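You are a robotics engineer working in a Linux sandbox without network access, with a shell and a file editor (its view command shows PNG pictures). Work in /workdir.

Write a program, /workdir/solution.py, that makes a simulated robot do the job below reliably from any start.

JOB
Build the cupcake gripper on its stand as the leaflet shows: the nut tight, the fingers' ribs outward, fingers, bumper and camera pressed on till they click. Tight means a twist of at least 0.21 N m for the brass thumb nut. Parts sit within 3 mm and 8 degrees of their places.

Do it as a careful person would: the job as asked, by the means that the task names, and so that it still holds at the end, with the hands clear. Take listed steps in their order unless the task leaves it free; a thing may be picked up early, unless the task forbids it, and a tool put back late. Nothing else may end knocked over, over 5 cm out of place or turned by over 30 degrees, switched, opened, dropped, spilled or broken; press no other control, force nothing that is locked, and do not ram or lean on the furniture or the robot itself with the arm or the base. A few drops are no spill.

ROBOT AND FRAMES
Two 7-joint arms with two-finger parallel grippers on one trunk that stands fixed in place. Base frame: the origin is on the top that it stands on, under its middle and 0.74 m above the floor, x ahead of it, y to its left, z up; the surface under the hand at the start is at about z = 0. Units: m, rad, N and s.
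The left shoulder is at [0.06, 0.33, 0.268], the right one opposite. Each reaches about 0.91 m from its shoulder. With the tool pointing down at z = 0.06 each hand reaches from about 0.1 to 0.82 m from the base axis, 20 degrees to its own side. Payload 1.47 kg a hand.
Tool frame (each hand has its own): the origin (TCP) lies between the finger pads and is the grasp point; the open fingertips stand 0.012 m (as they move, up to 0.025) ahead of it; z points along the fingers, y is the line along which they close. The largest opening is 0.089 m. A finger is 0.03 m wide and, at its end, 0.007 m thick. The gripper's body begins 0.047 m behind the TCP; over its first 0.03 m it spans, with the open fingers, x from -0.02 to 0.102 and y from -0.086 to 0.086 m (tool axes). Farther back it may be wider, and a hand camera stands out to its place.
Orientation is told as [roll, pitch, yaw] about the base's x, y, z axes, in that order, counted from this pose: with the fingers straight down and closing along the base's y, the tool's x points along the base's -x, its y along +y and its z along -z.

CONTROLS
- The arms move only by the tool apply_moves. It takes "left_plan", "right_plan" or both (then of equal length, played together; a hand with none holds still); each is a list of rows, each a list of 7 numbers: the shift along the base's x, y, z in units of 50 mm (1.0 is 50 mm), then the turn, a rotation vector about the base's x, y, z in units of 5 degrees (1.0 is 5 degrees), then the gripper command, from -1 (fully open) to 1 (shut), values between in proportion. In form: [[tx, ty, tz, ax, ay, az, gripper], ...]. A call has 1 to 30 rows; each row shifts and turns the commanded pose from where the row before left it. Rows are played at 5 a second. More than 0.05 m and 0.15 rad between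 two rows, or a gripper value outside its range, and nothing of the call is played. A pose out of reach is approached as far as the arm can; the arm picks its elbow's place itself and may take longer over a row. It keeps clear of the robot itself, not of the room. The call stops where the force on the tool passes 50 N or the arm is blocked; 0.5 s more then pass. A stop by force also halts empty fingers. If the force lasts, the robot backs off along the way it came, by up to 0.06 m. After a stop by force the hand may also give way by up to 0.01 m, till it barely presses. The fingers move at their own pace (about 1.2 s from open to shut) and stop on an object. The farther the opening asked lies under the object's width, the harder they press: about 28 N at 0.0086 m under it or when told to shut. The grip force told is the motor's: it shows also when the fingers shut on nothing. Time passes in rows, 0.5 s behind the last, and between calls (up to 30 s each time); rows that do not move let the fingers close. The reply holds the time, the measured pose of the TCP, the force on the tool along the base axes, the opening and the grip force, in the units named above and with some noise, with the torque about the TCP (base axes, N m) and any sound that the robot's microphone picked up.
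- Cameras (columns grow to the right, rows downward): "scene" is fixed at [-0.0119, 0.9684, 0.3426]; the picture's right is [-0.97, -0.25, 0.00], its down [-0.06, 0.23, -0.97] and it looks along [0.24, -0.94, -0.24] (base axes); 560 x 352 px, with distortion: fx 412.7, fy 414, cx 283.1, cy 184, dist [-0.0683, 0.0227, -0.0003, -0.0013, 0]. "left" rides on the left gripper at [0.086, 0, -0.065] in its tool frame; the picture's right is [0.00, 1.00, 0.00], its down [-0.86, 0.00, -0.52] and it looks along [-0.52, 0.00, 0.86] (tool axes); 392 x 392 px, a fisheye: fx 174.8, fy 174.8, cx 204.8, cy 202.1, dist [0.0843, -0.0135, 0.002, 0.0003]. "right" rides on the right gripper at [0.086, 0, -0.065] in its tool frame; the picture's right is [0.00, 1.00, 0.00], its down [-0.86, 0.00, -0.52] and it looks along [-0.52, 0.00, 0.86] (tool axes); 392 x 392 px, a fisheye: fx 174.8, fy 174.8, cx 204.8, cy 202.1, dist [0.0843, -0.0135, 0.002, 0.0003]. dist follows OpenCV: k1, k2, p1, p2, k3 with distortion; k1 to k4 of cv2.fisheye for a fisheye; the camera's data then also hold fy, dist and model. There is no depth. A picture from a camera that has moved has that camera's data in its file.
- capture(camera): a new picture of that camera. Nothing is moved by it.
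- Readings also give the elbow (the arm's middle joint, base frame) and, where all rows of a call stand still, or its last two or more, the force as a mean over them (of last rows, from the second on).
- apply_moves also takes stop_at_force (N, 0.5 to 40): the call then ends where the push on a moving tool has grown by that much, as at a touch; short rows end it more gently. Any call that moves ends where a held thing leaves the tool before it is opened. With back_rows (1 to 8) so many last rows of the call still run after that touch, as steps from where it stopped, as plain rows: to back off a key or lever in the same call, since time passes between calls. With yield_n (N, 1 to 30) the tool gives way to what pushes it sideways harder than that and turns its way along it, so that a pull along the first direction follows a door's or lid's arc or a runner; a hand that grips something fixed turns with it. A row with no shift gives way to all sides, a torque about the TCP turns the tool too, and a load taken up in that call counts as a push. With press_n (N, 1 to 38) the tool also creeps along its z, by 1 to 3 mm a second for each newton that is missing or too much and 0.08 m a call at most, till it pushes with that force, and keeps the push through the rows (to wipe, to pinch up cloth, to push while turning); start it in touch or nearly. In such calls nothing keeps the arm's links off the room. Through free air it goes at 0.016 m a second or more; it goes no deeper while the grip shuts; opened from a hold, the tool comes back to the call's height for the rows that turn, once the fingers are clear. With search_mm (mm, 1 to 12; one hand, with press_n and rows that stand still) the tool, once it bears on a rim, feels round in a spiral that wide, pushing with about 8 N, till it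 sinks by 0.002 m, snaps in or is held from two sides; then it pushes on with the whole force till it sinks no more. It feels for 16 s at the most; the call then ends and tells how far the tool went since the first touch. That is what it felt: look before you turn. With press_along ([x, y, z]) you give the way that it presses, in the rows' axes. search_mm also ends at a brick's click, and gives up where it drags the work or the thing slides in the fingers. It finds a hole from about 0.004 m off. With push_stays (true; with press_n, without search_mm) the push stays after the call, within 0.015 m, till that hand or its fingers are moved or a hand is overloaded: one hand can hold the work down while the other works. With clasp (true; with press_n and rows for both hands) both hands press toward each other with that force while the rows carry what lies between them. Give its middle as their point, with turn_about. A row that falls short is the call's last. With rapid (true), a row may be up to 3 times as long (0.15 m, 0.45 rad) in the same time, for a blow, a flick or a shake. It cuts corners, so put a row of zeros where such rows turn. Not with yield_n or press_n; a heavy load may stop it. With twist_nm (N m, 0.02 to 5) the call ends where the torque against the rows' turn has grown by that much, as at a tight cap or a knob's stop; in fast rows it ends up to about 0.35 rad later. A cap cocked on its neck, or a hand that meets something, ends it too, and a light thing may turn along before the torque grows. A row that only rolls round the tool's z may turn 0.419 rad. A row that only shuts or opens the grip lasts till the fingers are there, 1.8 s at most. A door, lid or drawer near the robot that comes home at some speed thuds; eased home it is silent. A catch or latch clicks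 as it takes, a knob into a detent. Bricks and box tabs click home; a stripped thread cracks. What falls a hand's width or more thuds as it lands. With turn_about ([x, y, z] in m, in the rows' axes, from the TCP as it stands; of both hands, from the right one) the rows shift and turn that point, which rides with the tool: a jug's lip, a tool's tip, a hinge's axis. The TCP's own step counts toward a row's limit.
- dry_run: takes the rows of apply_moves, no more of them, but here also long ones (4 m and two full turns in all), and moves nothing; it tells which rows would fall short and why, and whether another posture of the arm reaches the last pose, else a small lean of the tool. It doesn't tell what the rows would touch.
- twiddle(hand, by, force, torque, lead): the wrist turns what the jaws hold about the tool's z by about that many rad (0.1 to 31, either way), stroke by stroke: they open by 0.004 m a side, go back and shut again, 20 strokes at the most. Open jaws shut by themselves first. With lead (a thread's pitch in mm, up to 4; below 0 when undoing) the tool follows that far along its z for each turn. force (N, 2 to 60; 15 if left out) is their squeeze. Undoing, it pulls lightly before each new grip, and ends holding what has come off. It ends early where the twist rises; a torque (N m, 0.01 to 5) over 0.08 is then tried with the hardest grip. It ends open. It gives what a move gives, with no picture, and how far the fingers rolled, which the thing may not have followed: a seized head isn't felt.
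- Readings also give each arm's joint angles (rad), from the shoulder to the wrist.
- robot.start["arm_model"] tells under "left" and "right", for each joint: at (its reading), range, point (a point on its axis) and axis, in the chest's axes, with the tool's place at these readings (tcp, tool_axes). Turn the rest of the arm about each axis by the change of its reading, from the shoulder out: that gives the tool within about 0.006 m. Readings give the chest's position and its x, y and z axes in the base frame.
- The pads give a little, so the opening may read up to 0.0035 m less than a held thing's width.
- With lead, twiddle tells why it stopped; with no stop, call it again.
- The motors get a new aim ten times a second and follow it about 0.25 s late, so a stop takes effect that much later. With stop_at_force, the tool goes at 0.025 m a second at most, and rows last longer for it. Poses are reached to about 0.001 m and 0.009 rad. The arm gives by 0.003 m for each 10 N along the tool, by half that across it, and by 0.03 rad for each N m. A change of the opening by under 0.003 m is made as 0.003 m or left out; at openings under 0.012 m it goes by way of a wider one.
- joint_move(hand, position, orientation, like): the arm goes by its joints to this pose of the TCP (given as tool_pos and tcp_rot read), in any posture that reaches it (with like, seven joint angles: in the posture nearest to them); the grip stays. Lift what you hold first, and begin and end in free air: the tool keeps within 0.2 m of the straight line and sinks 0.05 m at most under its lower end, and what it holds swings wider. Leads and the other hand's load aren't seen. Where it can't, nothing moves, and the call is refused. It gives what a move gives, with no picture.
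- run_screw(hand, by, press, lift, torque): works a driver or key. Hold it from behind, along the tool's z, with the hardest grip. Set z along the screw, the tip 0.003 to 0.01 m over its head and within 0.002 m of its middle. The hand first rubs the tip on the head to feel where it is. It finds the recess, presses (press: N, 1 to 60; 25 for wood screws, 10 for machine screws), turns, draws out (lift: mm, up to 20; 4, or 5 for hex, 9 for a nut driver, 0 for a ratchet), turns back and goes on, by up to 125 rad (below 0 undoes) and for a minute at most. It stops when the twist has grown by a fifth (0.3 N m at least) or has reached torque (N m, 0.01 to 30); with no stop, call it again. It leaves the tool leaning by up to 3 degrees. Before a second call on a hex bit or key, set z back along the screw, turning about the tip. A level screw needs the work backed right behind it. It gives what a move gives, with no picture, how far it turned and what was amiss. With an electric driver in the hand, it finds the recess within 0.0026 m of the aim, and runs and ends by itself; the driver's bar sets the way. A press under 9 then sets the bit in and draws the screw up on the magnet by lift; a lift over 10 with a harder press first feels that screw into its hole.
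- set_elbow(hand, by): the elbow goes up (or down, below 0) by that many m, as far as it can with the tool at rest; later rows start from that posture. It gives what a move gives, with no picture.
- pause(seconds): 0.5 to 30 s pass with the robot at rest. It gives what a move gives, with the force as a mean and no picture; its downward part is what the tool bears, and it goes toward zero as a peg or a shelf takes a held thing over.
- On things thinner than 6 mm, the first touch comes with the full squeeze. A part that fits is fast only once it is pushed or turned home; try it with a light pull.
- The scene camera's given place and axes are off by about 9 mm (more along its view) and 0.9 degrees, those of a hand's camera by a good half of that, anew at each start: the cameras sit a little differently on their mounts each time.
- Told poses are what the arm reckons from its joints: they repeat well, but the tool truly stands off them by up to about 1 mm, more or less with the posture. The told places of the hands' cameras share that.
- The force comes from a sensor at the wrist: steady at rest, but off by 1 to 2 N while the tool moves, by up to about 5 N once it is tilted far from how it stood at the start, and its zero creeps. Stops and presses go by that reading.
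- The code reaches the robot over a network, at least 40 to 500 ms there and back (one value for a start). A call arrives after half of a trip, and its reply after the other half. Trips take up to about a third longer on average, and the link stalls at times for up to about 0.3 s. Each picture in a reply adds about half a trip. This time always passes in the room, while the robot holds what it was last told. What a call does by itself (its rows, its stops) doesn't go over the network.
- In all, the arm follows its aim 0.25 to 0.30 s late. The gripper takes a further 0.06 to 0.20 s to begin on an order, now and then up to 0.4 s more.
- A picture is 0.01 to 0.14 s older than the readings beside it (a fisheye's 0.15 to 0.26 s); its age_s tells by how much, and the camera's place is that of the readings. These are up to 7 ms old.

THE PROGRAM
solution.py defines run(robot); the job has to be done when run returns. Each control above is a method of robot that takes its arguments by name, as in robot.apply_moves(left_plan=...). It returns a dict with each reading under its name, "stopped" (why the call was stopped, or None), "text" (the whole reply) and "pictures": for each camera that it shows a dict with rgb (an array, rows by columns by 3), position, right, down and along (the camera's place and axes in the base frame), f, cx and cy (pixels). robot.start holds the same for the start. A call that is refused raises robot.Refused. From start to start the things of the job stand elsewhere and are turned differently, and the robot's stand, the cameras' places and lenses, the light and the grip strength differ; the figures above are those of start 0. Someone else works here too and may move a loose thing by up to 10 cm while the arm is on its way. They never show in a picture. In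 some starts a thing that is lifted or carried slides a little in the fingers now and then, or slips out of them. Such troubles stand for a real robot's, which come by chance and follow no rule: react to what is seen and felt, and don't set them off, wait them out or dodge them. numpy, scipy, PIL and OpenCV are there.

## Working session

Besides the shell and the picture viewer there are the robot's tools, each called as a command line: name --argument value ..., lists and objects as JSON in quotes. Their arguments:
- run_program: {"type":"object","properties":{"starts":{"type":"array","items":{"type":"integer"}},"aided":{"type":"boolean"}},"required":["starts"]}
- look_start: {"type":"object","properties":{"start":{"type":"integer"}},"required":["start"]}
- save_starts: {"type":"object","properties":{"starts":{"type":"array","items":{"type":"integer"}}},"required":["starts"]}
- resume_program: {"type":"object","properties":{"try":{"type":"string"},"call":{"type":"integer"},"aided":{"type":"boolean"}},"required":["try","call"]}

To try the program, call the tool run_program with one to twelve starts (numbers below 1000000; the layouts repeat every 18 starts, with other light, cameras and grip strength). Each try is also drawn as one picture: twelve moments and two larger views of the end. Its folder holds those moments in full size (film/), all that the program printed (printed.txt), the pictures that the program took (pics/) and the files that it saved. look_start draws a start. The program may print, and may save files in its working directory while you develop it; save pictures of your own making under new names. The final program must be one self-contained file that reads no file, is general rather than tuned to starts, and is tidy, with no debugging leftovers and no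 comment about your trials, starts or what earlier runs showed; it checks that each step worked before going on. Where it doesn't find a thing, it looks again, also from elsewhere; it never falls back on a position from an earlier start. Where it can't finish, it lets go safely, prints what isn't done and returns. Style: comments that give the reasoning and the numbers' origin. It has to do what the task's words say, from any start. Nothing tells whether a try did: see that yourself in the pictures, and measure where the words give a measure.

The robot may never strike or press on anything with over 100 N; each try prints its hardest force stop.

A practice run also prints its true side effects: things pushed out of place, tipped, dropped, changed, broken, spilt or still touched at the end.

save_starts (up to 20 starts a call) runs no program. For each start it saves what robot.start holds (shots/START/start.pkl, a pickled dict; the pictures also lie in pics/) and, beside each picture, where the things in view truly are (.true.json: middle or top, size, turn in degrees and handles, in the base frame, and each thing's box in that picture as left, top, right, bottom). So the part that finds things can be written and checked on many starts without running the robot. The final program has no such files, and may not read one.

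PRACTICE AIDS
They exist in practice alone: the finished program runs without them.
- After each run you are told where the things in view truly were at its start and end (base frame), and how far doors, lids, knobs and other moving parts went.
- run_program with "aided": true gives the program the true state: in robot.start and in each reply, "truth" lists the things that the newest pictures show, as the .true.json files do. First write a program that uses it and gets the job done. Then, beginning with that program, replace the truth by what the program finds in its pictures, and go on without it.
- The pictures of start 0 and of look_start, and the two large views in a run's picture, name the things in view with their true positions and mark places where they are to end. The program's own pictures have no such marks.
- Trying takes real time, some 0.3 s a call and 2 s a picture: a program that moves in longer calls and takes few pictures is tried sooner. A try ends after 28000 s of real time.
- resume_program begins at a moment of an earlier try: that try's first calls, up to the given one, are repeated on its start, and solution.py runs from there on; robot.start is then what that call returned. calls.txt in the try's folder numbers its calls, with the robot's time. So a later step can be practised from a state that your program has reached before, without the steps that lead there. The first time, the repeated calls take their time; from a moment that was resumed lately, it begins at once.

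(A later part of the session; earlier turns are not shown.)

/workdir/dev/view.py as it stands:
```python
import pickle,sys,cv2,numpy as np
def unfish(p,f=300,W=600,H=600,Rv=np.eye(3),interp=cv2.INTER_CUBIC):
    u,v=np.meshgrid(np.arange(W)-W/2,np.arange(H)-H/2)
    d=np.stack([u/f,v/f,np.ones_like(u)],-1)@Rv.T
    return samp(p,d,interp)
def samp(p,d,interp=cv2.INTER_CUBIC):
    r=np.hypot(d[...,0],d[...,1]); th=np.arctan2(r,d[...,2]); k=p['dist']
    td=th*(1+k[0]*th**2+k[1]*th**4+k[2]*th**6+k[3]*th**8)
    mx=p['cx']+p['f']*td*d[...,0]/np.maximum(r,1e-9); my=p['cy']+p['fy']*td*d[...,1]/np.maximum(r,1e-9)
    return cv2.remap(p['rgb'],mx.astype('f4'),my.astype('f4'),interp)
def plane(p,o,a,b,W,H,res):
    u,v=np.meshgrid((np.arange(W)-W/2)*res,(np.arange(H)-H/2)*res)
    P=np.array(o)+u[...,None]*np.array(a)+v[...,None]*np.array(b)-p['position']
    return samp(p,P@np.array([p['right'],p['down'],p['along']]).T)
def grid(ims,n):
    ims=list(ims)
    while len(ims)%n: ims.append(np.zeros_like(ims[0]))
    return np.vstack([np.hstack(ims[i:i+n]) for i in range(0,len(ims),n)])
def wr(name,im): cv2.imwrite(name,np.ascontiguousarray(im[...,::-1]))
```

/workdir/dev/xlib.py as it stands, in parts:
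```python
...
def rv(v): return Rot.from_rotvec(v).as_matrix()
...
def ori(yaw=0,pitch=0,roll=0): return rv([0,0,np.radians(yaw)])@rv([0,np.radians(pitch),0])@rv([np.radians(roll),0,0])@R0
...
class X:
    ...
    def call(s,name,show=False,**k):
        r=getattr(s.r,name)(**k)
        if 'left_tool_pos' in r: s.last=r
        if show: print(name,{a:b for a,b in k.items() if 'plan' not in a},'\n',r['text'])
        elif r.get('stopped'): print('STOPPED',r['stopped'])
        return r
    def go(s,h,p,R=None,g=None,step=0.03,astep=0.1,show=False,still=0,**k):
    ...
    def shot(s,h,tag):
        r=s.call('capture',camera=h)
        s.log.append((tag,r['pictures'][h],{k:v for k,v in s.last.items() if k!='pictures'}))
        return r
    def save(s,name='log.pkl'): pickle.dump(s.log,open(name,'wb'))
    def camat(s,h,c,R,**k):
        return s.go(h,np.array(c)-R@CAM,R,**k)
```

View /workdir/tmp/a.png

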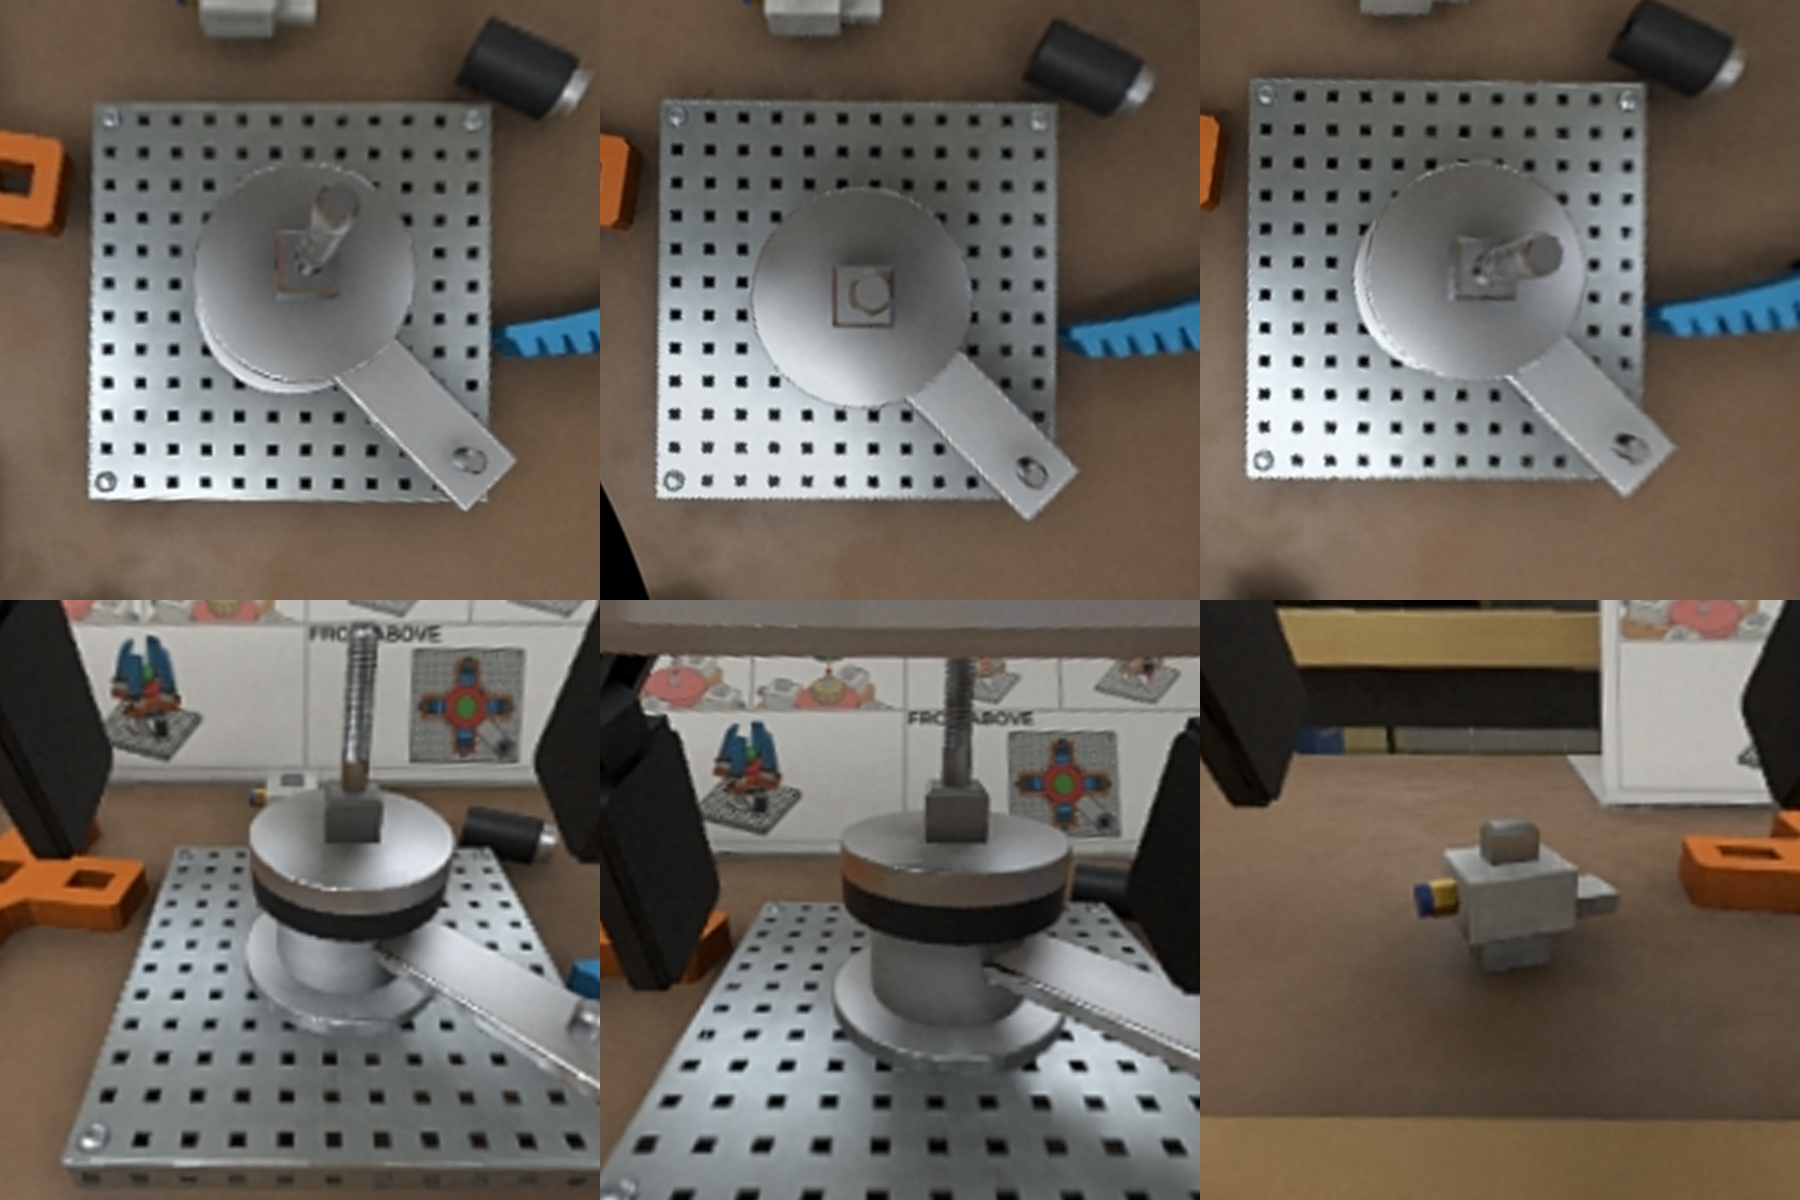

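```bash
cd /workdir; cat > dev/cal0.py <<'EOF'
import sys; sys.path.insert(0,'dev')
from view import *
from xlib import *
from scipy.optimize import least_squares
from scipy import ndimage as ndi
def proj(p,P):
    d=(np.asarray(P)-p['position'])@np.array([p['right'],p['down'],p['along']]).T
    r=np.hypot(d[...,0],d[...,1]); th=np.arctan2(r,d[...,2]); k=p['dist']
    td=th*(1+k[0]*th**2+k[1]*th**4+k[2]*th**6+k[3]*th**8)
    return np.stack([p['cx']+p['f']*td*d[...,0]/np.maximum(r,1e-9),p['cy']+p['fy']*td*d[...,1]/np.maximum(r,1e-9)],-1)
def corr(p,c):
    q=dict(p); A=np.array([p['right'],p['down'],p['along']]).T
    q['position']=p['position']+A@c[:3]; B=A@rv(c[3:6]); q['right'],q['down'],q['along']=B.T
    if len(c)>6: q['f']=p['f']+c[6]; q['fy']=p['fy']+c[6]; q['cx']=p['cx']+c[7]; q['cy']=p['cy']+c[8]
    return q
def holes(p,S,z=0.01,res=0.0004):
    im=plane(p,[S[0],S[1],z],[1,0,0],[0,-1,0],500,500,res).astype('f4').mean(2)
    bg=cv2.morphologyEx(im,cv2.MORPH_CLOSE,np.ones((19,19)))
    d=1-im/bg
    lab,n=ndi.label(d>0.35); out=[]
    for i,sl in enumerate(ndi.find_objects(lab)):
        m=lab[sl]==i+1
        if 50<m.sum()<220 and max(m.shape)<19:
            cy,cx=ndi.center_of_mass(d[sl]*m); out.append([S[0]+(sl[1].start+cx-250)*res,S[1]-(sl[0].start+cy-250)*res,z])
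    return np.array(out)
if __name__=='__main__':
    L=pickle.load(open('runs/003_start0/log.pkl','rb'))
    P=0.16/12; obs=[]
    S=np.array([0.329,0.070])
    for i in range(8):
        p=L[i][1]; H=holes(p,S)
        ph=np.angle(np.exp(2j*np.pi*((H[:,:2]-S)/P-0.5)).mean(0))/2/np.pi*P
        ij=np.round((H[:,:2]-S-ph)/P-0.5); ok=np.abs((H[:,:2]-S-ph)/P-0.5-ij).max(1)<0.15
        H=H[ok]; ij=ij[ok]; ij-=np.round((ij.max(0)+ij.min(0)+1)/2) if i<6 else 0
        print(i,len(H),ph,ij.min(0),ij.max(0))
        if i>=6: ij-=np.array([ij[:,0].min()+6,ij[:,1].max()-5])
        obs.append((p,ij+0.5,proj(p,H)))
    def res(v,split=False):
        out=[]
        for p,ij,uv in obs:
            W=np.c_[ij*v[4],np.zeros(len(ij))]@rv([0,0,v[3]]).T+v[:3]
            out.append((proj(corr(p,v[5:]),W)-uv))
        return out if split else np.concatenate(out).ravel()
    for n in (6,9):
        r=least_squares(res,np.r_[S,0.01,0,P,np.zeros(n)],loss='soft_l1',f_scale=0.3,x_scale='jac')
        print(np.round(r.x,5)); print([ (np.round(o.mean(0),2).tolist(),round(o.std(),2)) for o in res(r.x,True)])
        if n==6: pickle.dump(r.x,open('tmp/cal_left0.pkl','wb'))
EOF
python3 dev/cal0.py
```

```text
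0 81 [-0.00037273 -0.00646488] [-6. -6.] [6. 5.]
1 92 [ 0.00055143 -0.00601095] [-6. -6.] [6. 5.]
2 100 [ 0.00110755 -0.0062414 ] [-6. -7.] [5. 6.]
3 93 [-0.00402872 -0.00182195] [-6. -7.] [5. 6.]
4 92 [-0.00416353  0.00180665] [-6. -7.] [5. 5.]
5 94 [-0.00539015  0.00415404] [-6. -6.] [5. 5.]
6 63 [ 0.00359937 -0.00609173] [-6. -6.] [4. 5.]
7 67 [ 0.00606486 -0.00594129] [-6. -6.] [4. 5.]
[ 0.33712  0.06347 -0.03047 -0.11549  0.01214  0.0137  -0.0313   0.04728
 -0.04676 -0.08605  0.07245]
[([0.77, 1.37], np.float64(1.06)), ([-3.5, 4.21], np.float64(4.15)), ([0.48, -0.78], np.float64(0.77)), ([-0.51, -0.17], np.float64(0.49)), ([-4.32, -10.49], np.float64(3.15)), ([1.23, 0.42], np.float64(0.59)), ([0.35, -0.97], np.float64(0.87)), ([0.05, 1.39], np.float64(1.24))]
[ 3.365400e-01  6.727000e-02 -8.807000e-02 -9.256000e-02  1.066000e-02
  9.900000e-03 -6.386000e-02  6.464000e-02 -1.670100e-01 -1.208300e-01
  4.888000e-02  4.701012e+01 -1.491536e+01  3.633451e+01]
[([0.38, 0.45], np.float64(0.45)), ([-2.47, 6.02], np.float64(4.57)), ([0.77, -3.84], np.float64(2.37)), ([-0.74, 0.44], np.float64(0.91)), ([-0.65, -5.1], np.float64(2.29)), ([0.6, 0.3], np.float64(0.84)), ([0.41, -3.86], np.float64(2.31)), ([1.06, 1.23], np.float64(1.75))]/workdir/dev/cal0.py:19: RuntimeWarning: invalid value encountered in divide
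  d=1-im/bg
```

```bash
cd /workdir; python3 - <<'EOF'
s=open('dev/cal0.py').read()
a=s.index("        H=H[ok]; ij=ij[ok]"); b=s.index("        obs.append")
s=s[:a]+'''        H=H[ok]; ij=ij[ok]
        best=max(((np.abs(ij-[a,b]+0.5).max(1)<6).sum()-5*(np.hypot(*(ij-[a,b]+0.5).T)<2.5).sum(),a,b) for a in range(-2,3) for b in range(-2,3))
        ij-=best[1:]; ok=np.abs(ij+0.5).max(1)<6; H=H[ok]; ij=ij[ok]
        print(i,len(H),ph,best,ij.min(0),ij.max(0))
'''+s[b:]
s=s.replace("d=1-im/bg","d=1-im/(bg+1)")
open('dev/cal0.py','w').write(s)
EOF
python3 dev/cal0.py
```

```text
0 82 [-0.00039218 -0.00648248] (np.int64(82), 0, 0) [-6. -6.] [5. 5.]
1 91 [ 0.00053423 -0.00603138] (np.int64(91), 0, 0) [-6. -6.] [5. 5.]
2 99 [ 0.00110492 -0.0062418 ] (np.int64(99), 0, 1) [-6. -6.] [5. 5.]
3 92 [-0.004043   -0.00179852] (np.int64(92), 1, 1) [-6. -6.] [5. 5.]
4 90 [-0.0041125   0.00179541] (np.int64(90), 1, -1) [-6. -6.] [5. 5.]
5 94 [-0.00539071  0.00415469] (np.int64(94), 2, -1) [-6. -6.] [5. 5.]
6 62 [ 0.00362738 -0.00607749] (np.int64(62), 0, 0) [-6. -6.] [4. 5.]
7 67 [ 0.00603059 -0.00596572] (np.int64(67), 0, 0) [-6. -6.] [4. 5.]
[ 0.33976  0.06968  0.01193 -0.00096  0.01266  0.00362  0.00437  0.01067
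 -0.01113  0.00782 -0.00399]
[([0.1, 0.02], np.float64(0.17)), ([0.11, -0.19], np.float64(0.24)), ([-0.02, -0.22], np.float64(0.16)), ([0.09, 0.68], np.float64(0.32)), ([-0.25, 0.05], np.float64(0.19)), ([-0.07, 0.01], np.float64(0.18)), ([-0.04, 0.05], np.float64(0.13)), ([0.04, -0.05], np.float64(0.11))]
[ 3.39780e-01  6.96800e-02  1.19300e-02 -6.20000e-04  1.26700e-02
  3.49000e-03  4.22000e-03  1.05800e-02 -5.95000e-03  3.56000e-03
 -4.99000e-03  9.66200e-02 -8.90700e-01 -1.04915e+00]
[([0.08, -0.02], np.float64(0.17)), ([0.11, -0.19], np.float64(0.24)), ([-0.0, -0.2], np.float64(0.16)), ([0.1, 0.67], np.float64(0.31)), ([-0.27, 0.05], np.float64(0.2)), ([-0.08, 0.03], np.float64(0.18)), ([-0.04, 0.04], np.float64(0.12)), ([0.05, -0.03], np.float64(0.11))]
```

```bash
cd /workdir; cat >> dev/view.py <<'EOF'
def ruled(p,o,a,b,W,H,res,step=0.005,gain=1.0,lab=True,alpha=0.3):
    im=np.clip(plane(p,o,a,b,W,H,res)*gain,0,255).astype('u1'); ov=im.copy()
    for k in range(-40,41):
        x=int(round(W/2+k*step/res)); y=int(round(H/2+k*step/res)); c=(255,255,0) if k%2==0 else (0,255,255)
        cv2.line(ov,(x,0),(x,H),c,1); cv2.line(ov,(0,y),(W,y),c,1)
    im=cv2.addWeighted(im,1-alpha,ov,alpha,0)
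    for k in range(-40,41,2):
        x=int(round(W/2+k*step/res)); y=int(round(H/2+k*step/res))
        cv2.putText(im,f'{k*step*1000:.0f}',(x-8,12),0,0.4,(255,255,255),1); cv2.putText(im,f'{-k*step*1000:.0f}',(2,y+4),0,0.4,(255,255,255),1)
    return im
EOF
python3 -c "
import sys; sys.path.insert(0,'dev')
from cal0 import *
L=pickle.load(open('runs/003_start0/log.pkl','rb'))
c=pickle.load(open('tmp/cal_left0.pkl','rb'))[5:]
P=[corr(l[1],c) for l in L]
S=np.array([0.3398,0.0697,0.07])
d=np.array([-1,-1,0])/2**.5
ims=[ruled(P[i],S,[0,-1,0],[0,0,-1],640,900,0.00015,gain=1.2) for i in (6,7)]
ims.append(ruled(P[10],S+d*0.06,d,[0,0,-1],640,900,0.00015,gain=1.2))
wr('tmp/a.png',grid(ims,3))
"
```

```text
(no output)
```

View /workdir/tmp/a.png

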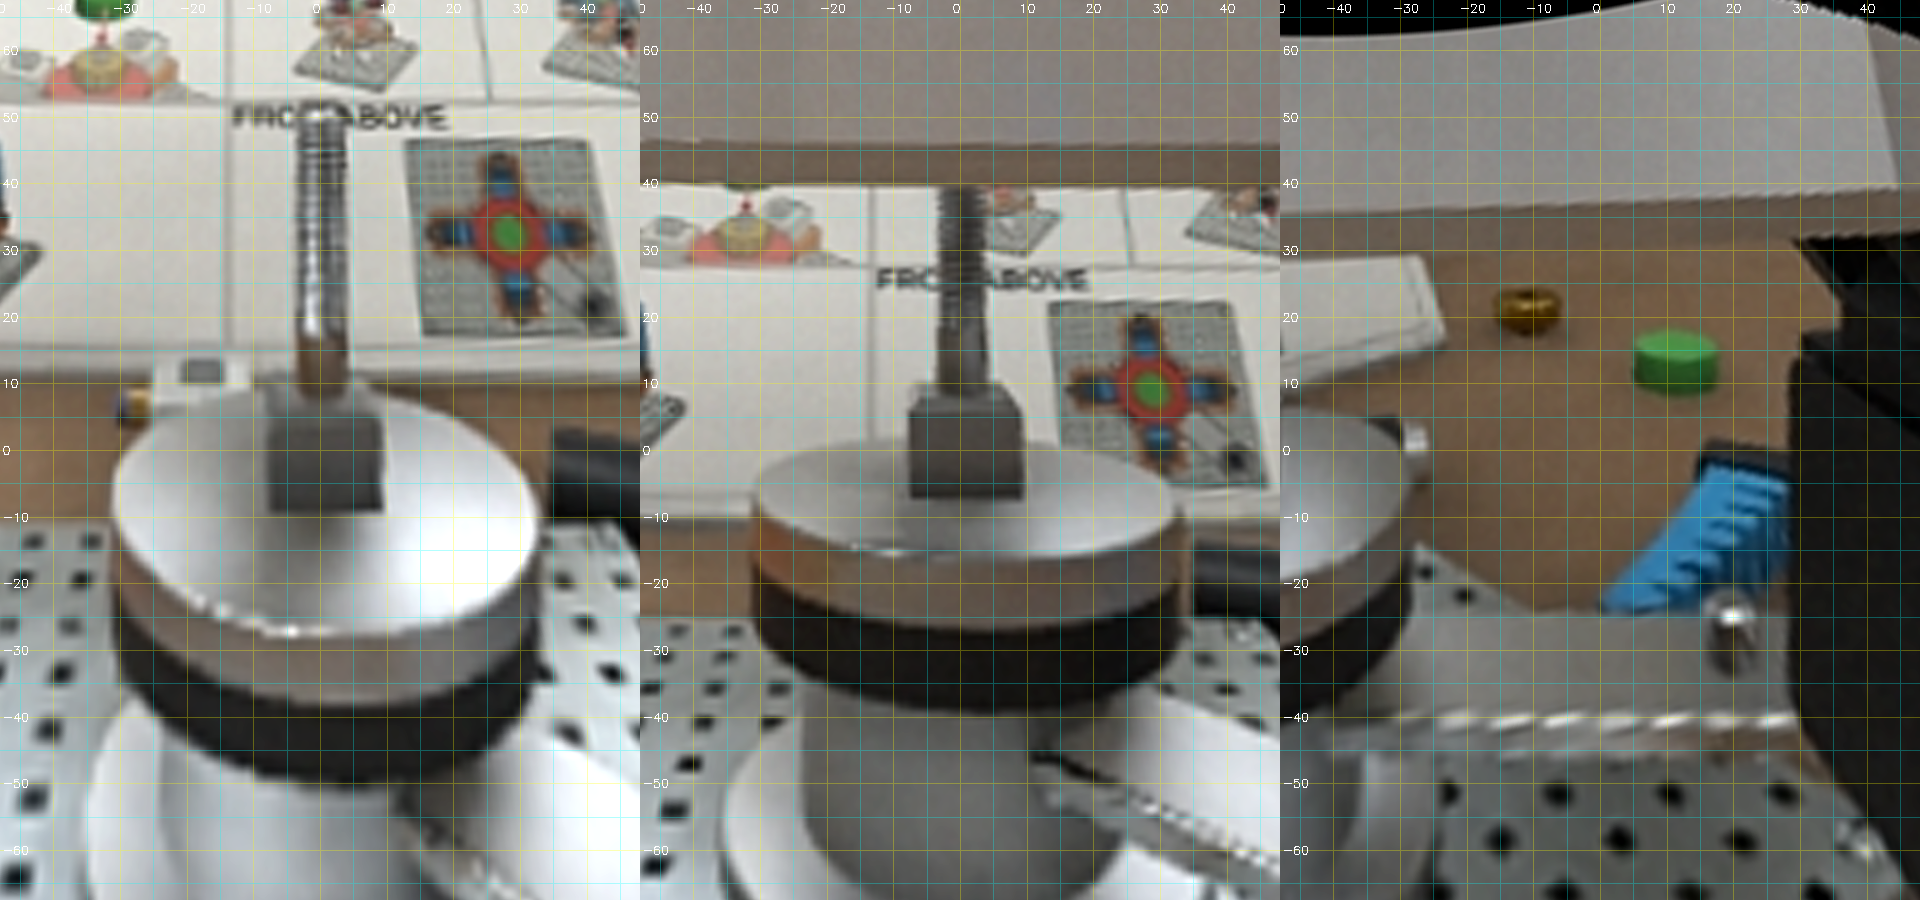

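```bash
cd /workdir; python3 -c "
import sys; sys.path.insert(0,'dev')
from cal0 import *
L=pickle.load(open('runs/003_start0/log.pkl','rb'))
c=pickle.load(open('tmp/cal_left0.pkl','rb'))[5:]
P=[corr(l[1],c) for l in L]
def ax(y): 
    R=rv([0,0,np.radians(y)]); return R[:,0],R[:,1]
a,b=ax(82)
ims=[ruled(P[12],[0.393,0.222,0.015],a,-b,900,900,0.00015,gain=1.2)]
a,b=ax(57)
m=[ruled(P[10],[0.196,0.14,0.030],a,-b,480,450,0.000125),ruled(P[8],[0.196,0.14,0.038],a,-b,480,450,0.000125),ruled(P[11],np.array([0.196,0.14,0.02])+0.012*b,a,[0,0,-1],480,450,0.000125,gain=1.4)]
a,b=ax(111)
m.append(ruled(P[14],np.array([0.351,0.345,0.02])+0.012*b,a,[0,0,-1],480,450,0.000125,gain=1.6))
wr('tmp/a.png',np.hstack([ims[0],grid(m,2)]))
"
```

```text
(no output)
```

View /workdir/tmp/a.png

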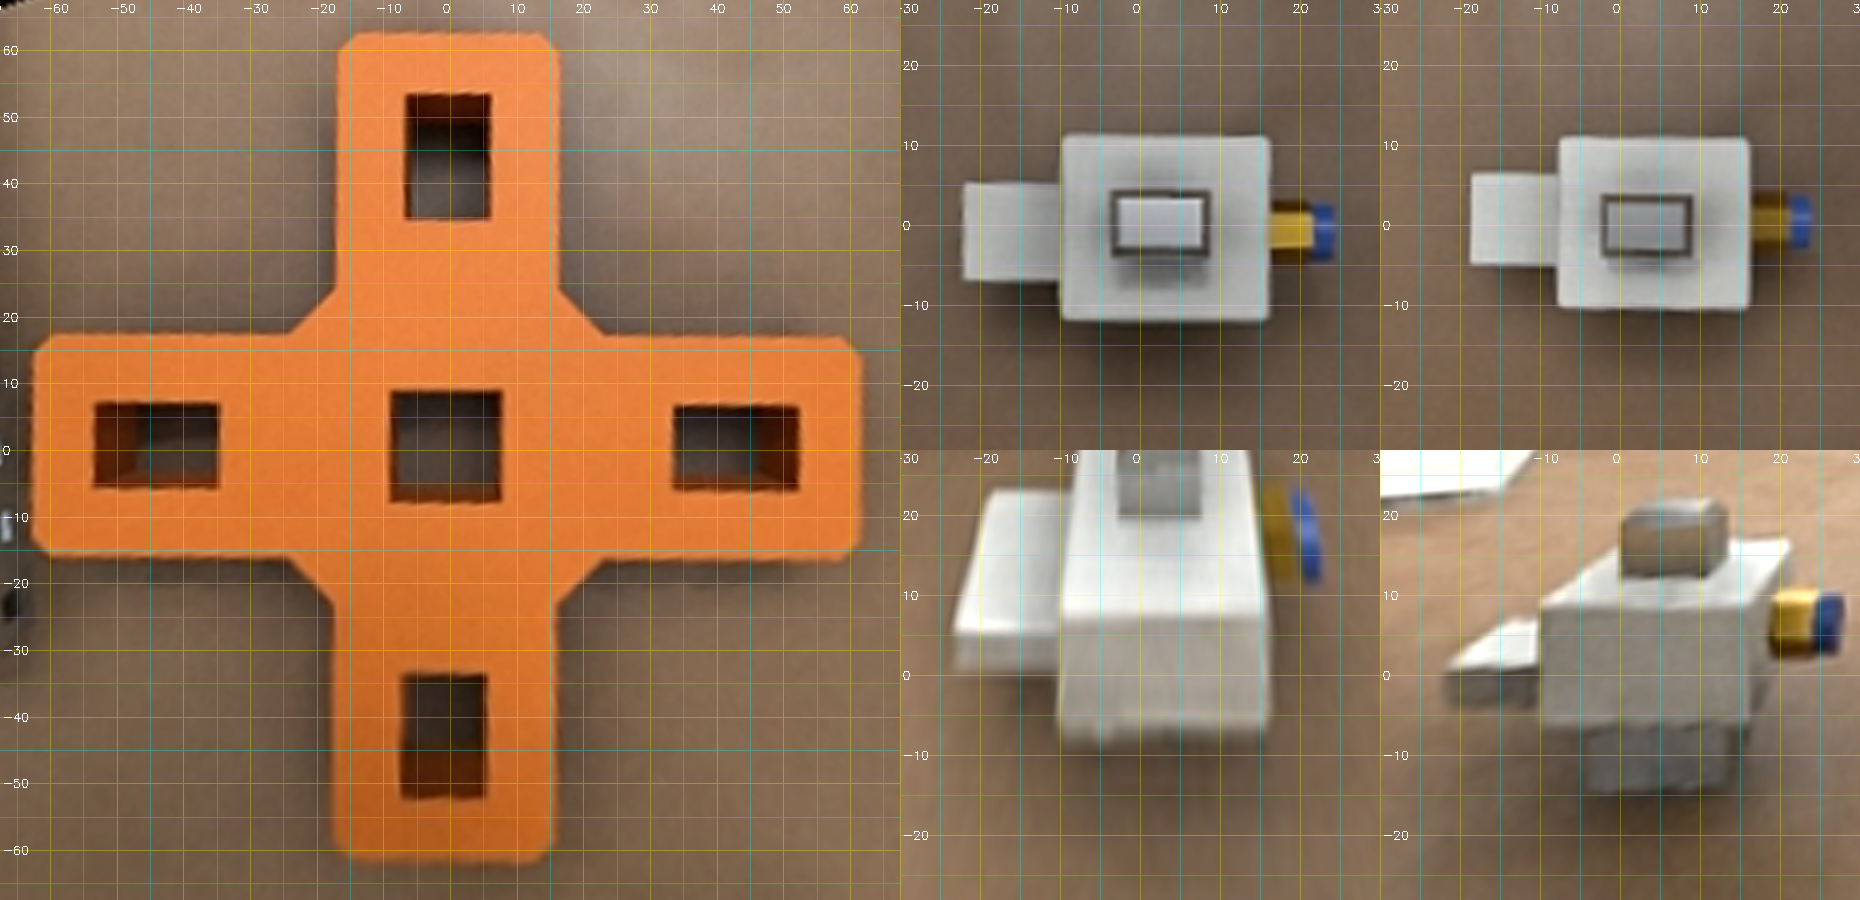

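```bash
cd /workdir; cat > dev/e3.py <<'EOF'
def run(robot):
    x=X(robot)
    x.go('right',[0.3,-0.45,0.33])
    r=robot.dry_run(left_plan=[[2,0,-2,0,0,0,-1],[0,0,0,0,0,20,-1],[8,0,0,0,0,0,-1]]); print(r)
    r=robot.dry_run(left_plan=[[2,0,-2,0,0,0,-1]]); print(r)
    r=robot.dry_run(left_plan=[[0,0,0,0,0,-30,-1],[0,0,0,0,0,-30,-1]]); print(r)
    r=robot.dry_run(left_plan=[[-6,-3,-4,0,0,0,-1]]); print(r)
    def look(c,R,tag,h=0.24):
        x.camat('left',[c[0],c[1],h],R); x.camat('left',c,R,still=2); x.shot('left',tag); x.camat('left',[c[0],c[1],h],R)
    look([0.216,-0.102,0.125],ori(-90),'finger top')
    look([0.33,-0.051,0.125],ori(-90),'finger top')
    look([0.429,-0.019,0.125],ori(-90),'cam top')
    look([0.423,-0.167,0.125],ori(-90),'bumper top')
    look([0.36,-0.167,0.10],ori(-10,-10),'bumper side')
    look([0.20,-0.01,0.10],ori(-80,-10),'finger side')
    look([0.25,0.0,0.2],ori(-160,-25),'pole',0.3)
    x.camat('left',[0.25,0.1,0.3],ori(-90,0))
    look([0.1,0.22,0.2],ori(-110,-25),'pole',0.3)
    x.camat('left',[0.3,0.1,0.35],ori(-90,0))
    x.camat('left',[0.3,0.0,0.35],ori(-90,-55))
    x.go('right',[0.3,-0.22,0.26],ori(0),still=2); x.shot('left','grip')
    x.go('right',[0.3,-0.25,0.26],ori(90),still=2); x.shot('left','grip')
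    x.go('right',[0.3,-0.25,0.26],ori(90),g=0.4,still=6); x.shot('left','grip')
    r=x.call('joint_move',show=True,hand='right',position=[0.3,-0.4,0.3],orientation=[0,0,-1.0])
    r=x.call('joint_move',show=True,hand='left',position=[0.3,0.4,0.3],orientation=[0,0,0.0],like=[0,-0.3,0,1.2,0,1.5,0])
    x.save()
EOF
cat dev/xlib.py dev/e3.py > solution.py
```

```text
(no output)
```

run_program --starts '[0]'

```text
start 0: the program ran to its end; ended at 68 s after 48 calls; force stops 0; side effects: none; picture: runs/004_start0/film.png
truly, at the start (base frame, m): orange cross hub middle [0.393, 0.222, 0.008], turned 82.0 degrees; white finger mount middle [0.118, 0.465, 0.019], turned -123.0 degrees; white finger mount middle [0.351, 0.345, 0.019], turned 111.0 degrees; white finger mount middle [0.454, 0.088, 0.019], turned 90.0 degrees; white finger mount middle [0.196, 0.14, 0.019], turned 57.0 degrees; red clamp disc middle [0.116, -0.035, 0.005], turned -21.0 degrees; brass thumb nut middle [0.506, -0.17, 0.008], turned 98.0 degrees; green palm bumper middle [0.423, -0.167, 0.009], turned 175.0 degrees; black camera middle [0.429, -0.019, 0.012], turned -115.0 degrees; blue finger middle [0.129, 0.041, 0.011], turned -88.0 degrees; blue finger middle [0.351, -0.359, 0.011], turned 60.0 degrees; blue finger middle [0.33, -0.051, 0.011], turned -160.0 degrees; blue finger middle [0.216, -0.102, 0.011], turned 107.0 degrees; cupcake gripper leaflet middle [0.608, 0.083, 0.133], turned -90.0 degrees; parts board middle [0.25, 0.305, 0.008], turned -90.0 degrees
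truly, at the end (base frame, m): orange cross hub middle [0.393, 0.222, 0.008], turned 82.0 degrees; white finger mount middle [0.118, 0.465, 0.019], turned -123.0 degrees; white finger mount middle [0.351, 0.345, 0.019], turned 111.0 degrees; white finger mount middle [0.454, 0.088, 0.019], turned 90.0 degrees; white finger mount middle [0.196, 0.14, 0.019], turned 57.0 degrees; brass thumb nut middle [0.506, -0.17, 0.008], turned 98.0 degrees; green palm bumper middle [0.423, -0.167, 0.009], turned 175.0 degrees; black camera middle [0.429, -0.019, 0.012], turned -115.0 degrees; blue finger middle [0.351, -0.359, 0.011], turned 60.0 degrees; blue finger middle [0.33, -0.051, 0.011], turned -160.0 degrees; blue finger middle [0.216, -0.102, 0.011], turned 107.0 degrees; parts board middle [0.25, 0.305, 0.008], turned -90.0 degrees
(row 1: joint 7 at its end (1 is at the shoulder); short by 0.0 m and 0.768 rad; another posture of the arm reaches the last pose)', 'left hand would fall short': 'row 1, 2 (row 1: joint 7 at its end (1 is at the shoulder); short by 0.0 m and 0.768 rad; another posture of the arm reaches the last pose)', 'pictures': {}}
{'stopped': None, 'text': "left hand would fall short: row 1 (row 1: the arm would meet the robot's body; short by 0.035 m and 0.0 rad; no clear posture reaches the last pose from here; it does with the tool turned by [0.0, 0.262, 0.0] rad about the base axes)", 'left hand would fall short': "row 1 (row 1: the arm would meet the robot's body; short by 0.035 m and 0.0 rad; no clear posture reaches the last pose from here; it does with the tool turned by [0.0, 0.262, 0.0] rad about the base axes)", 'pictures': {}}
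joint_move {'hand': 'right', 'position': [0.3, -0.4, 0.3], 'orientation': [0, 0, -1.0]} 
 time_s: 61.9
left_tool_pos: [0.2991, -0.1018, 0.3828]
left_tcp_rot: [0.005, -0.962, -1.573]
left_contact_force: [-0.1, 0.0, 0.4]
left_ft_torque: [0.09, 0.0, 0.05]
left_width: 0.0887
left_grasp_force: 0.0
left_joint angles: [2.539, -1.524, -1.005, 2.32, -1.372, 1.005, -2.868]
left_elbow: [0.3251, 0.4579, 0.3101]
right_tool_pos: [0.2998, -0.4003, 0.3]
right_tcp_rot: [-0.003, 0.002, -1.005]
right_contact_force: [0.0, 0.2, -0.4]
right_ft_torque: [-0.04, 0.0, 0.01]
right_width: 0.0267
right_grasp_force: 0.0
right_joint angles: [0.834, -1.134, -0.63, 2.436, -0.569, 1.728, -1.698]
right_elbow: [-0.0832, -0.534, 0.43]
chest position: [-0.0, 0.0, 0.2679]
chest axes: [[1.0, -0.0001, 0.0], [0.0001, 1.0, 0.0], [0.0, 0.0, 1.0]]
joint_move {'hand': 'left', 'position': [0.3, 0.4, 0.3], 'orientation': [0, 0, 0.0], 'like': [0, -0.3, 0, 1.2, 0, 1.5, 0]} 
 time_s: 68.1
left_tool_pos: [0.3003, 0.4001, 0.2993]
left_tcp_rot: [-0.002, 0.0, 0.002]
left_contact_force: [-0.3, -0.2, 0.3]
left_ft_torque: [0.05, -0.04, -0.01]
left_width: 0.0887
left_grasp_force: 0.1
left_joint angles: [-1.791, -1.412, 0.677, 2.395, 0.745, 1.991, 1.836]
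left_elbow: [0.1541, 0.0611, 0.355]
right_tool_pos: [0.2999, -0.4001, 0.3001]
right_tcp_rot: [-0.003, 0.002, -1.0]
right_contact_force: [-0.2, 0.2, -0.2]
right_ft_torque: [-0.04, -0.02, 0.0]
right_width: 0.0267
right_grasp_force: 0.1
right_joint angles: [0.836, -1.136, -0.63, 2.436, -0.569, 1.728, -1.7]
right_elbow: [-0.0832, -0.5351, 0.4299]
chest position: [-0.0, 0.0, 0.2679]
chest axes: [[1.0, 0.0, 0.0], [0.0, 1.0, 0.0], [0.0, 0.0, 1.0]]
```

```bash
cd /workdir; head -4 runs/004_start0/printed.txt | cut -c1-600; python3 -c "
import sys; sys.path.insert(0,'dev')
from cal0 import *
L=pickle.load(open('runs/004_start0/log.pkl','rb'))
c=pickle.load(open('tmp/cal_left0.pkl','rb'))[5:]
P=[corr(l[1],c) for l in L]
for i in range(len(L)): print(i,L[i][0],np.round(P[i]['position'],4),L[i][2]['left_tcp_rot'],L[i][2]['left_joint angles'],L[i][2]['right_tool_pos'],L[i][2]['right_tcp_rot'])
def ax(y): 
    R=rv([0,0,np.radians(y)]); return R[:,0],R[:,1]
a,b=ax(107)
ims=[ruled(P[0],[0.216,-0.102,0.022],a,-b,380,620,0.00015,gain=1.3)]
a,b=ax(-160)
ims+=[ruled(P[1],[0.33,-0.051,0.022],a,-b,380,620,0.00015,gain=1.3)]
a,b=ax(-115)
ims+=[ruled(P[2],[0.429,-0.019,0.012],a,-b,380,620,0.00015,gain=1.5)]
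ims+=[ruled(P[3],[0.423,-0.167,0.017],[1,0,0],[0,-1,0],380,620,0.00015,gain=1.3)]
ims+=[unfish(P[5],f=600,W=380,H=620,Rv=rv([-0.1,0,0]))[::-1,::-1]]
wr('tmp/a.png',grid(ims,5))
ims=[unfish(P[i],f=260,W=640,H=640)[::-1,::-1] for i in (6,7)]
ims+=[ruled(P[8],[0.3,-0.22,0.33],[-1,0,0],[0,0,-1],640,640,0.0004,0.01),ruled(P[9],[0.3,-0.25,0.33],[-1,0,0],[0,0,-1],640,640,0.0004,0.01),ruled(P[10],[0.3,-0.25,0.33],[-1,0,0],[0,0,-1],640,640,0.0004,0.01),unfish(P[4],f=500,W=640,H=640)[::-1,::-1]]
wr('tmp/b.png',grid(ims,3))
"
```

```text
{'stopped': None, 'text': 'left hand would fall short: row 3 (row 3: the arm is stretched; short by 0.14 m and 0.0 rad; no clear posture reaches the last pose from here)', 'left hand would fall short': 'row 3 (row 3: the arm is stretched; short by 0.14 m and 0.0 rad; no clear posture reaches the last pose from here)', 'pictures': {}}
{'stopped': None, 'text': 'every row is in reach', 'every row is in reach': '', 'pictures': {}}
{'stopped': None, 'text': 'left hand would fall short: row 1, 2 (row 1: joint 7 at its end (1 is at the shoulder); short by 0.0 m and 0.768 rad; another posture of the arm reaches the last pose)', 'left hand would fall short': 'row 1, 2 (row 1: joint 7 at its end (1 is at the shoulder); short by 0.0 m and 0.768 rad; another posture of the arm reaches the last pose)', 'pictures': {}}
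{'stopped': None, 'text': "left hand would fall short: row 1 (row 1: the arm would meet the robot's body; short by 0.035 m and 0.0 rad; no clear posture reaches the last pose from here; it does with the tool turned by [0.0, 0.262, 0.0] rad about the base axes)", 'left hand would fall short': "row 1 (row 1: the arm would meet the robot's body; short by 0.035 m and 0.0 rad; no clear posture reaches the last pose from here; it does with the tool turned by [0.0, 0.262, 0.0] rad about the base axes)", 'pictures': {}}
0 finger top [ 0.2232 -0.0562  0.2599] [0.004, -0.005, -1.31] [3.061, -0.635, -1.618, 1.948, -0.681, 1.239, -2.765] [0.2995, -0.4508, 0.3297] [0.0, 0.002, 0.002]
1 finger top [ 0.2475 -0.0559  0.2488] [0.002, -0.014, -1.36] [3.06, -0.82, -1.569, 1.922, -0.859, 1.323, -2.747] [0.2995, -0.4508, 0.3297] [0.0, 0.002, 0.002]
2 cam top [ 0.4126 -0.0291  0.1947] [0.007, -0.007, -1.548] [3.06, -1.55, -1.297, 1.7, -1.52, 1.833, -3.063] [0.2995, -0.4508, 0.3297] [0.0, 0.002, 0.002]
3 bumper top [ 0.4104 -0.0412  0.1956] [0.01, -0.012, -1.531] [3.061, -1.391, -1.428, 1.669, -1.389, 1.682, -3.06] [0.2995, -0.4508, 0.3297] [0.0, 0.002, 0.002]
4 bumper side [ 0.4027 -0.0503  0.197 ] [0.024, -0.044, -1.335] [3.061, -1.239, -1.552, 1.655, -1.272, 1.525, -2.901] [0.2995, -0.4508, 0.3297] [0.0, 0.002, 0.002]
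5 finger side [ 0.2051 -0.0195  0.0943] [0.0, -0.175, -1.395] [2.948, -1.283, -1.625, 2.302, -1.506, 1.206, -2.423] [0.2995, -0.4508, 0.3297] [0.0, 0.002, 0.002]
6 pole [0.2293 0.0088 0.2666] [-0.051, -0.307, -2.087] [3.058, -1.812, -0.935, 2.255, -1.318, 1.901, -3.056] [0.2997, -0.4504, 0.3297] [0.0, 0.002, 0.002]
7 pole [0.0994 0.2075 0.1971] [-0.005, -0.443, -1.923] [2.091, -2.028, -0.81, 3.152, -0.876, 1.583, -2.983] [0.2998, -0.4502, 0.3297] [0.0, 0.002, 0.002]
8 grip [ 0.3017 -0.0099  0.3526] [0.007, -0.962, -1.573] [2.539, -1.524, -1.005, 2.321, -1.372, 1.005, -2.868] [0.2995, -0.2204, 0.2605] [0.0, 0.002, 0.0]
9 grip [ 0.3017 -0.0099  0.3526] [0.005, -0.962, -1.573] [2.539, -1.524, -1.005, 2.32, -1.372, 1.005, -2.868] [0.3001, -0.2483, 0.2604] [-0.002, -0.004, 1.564]
10 grip [ 0.3017 -0.01    0.3526] [0.005, -0.962, -1.573] [2.539, -1.524, -1.005, 2.32, -1.372, 1.005, -2.868] [0.2998, -0.2508, 0.2602] [0.005, 0.0, 1.574]
```

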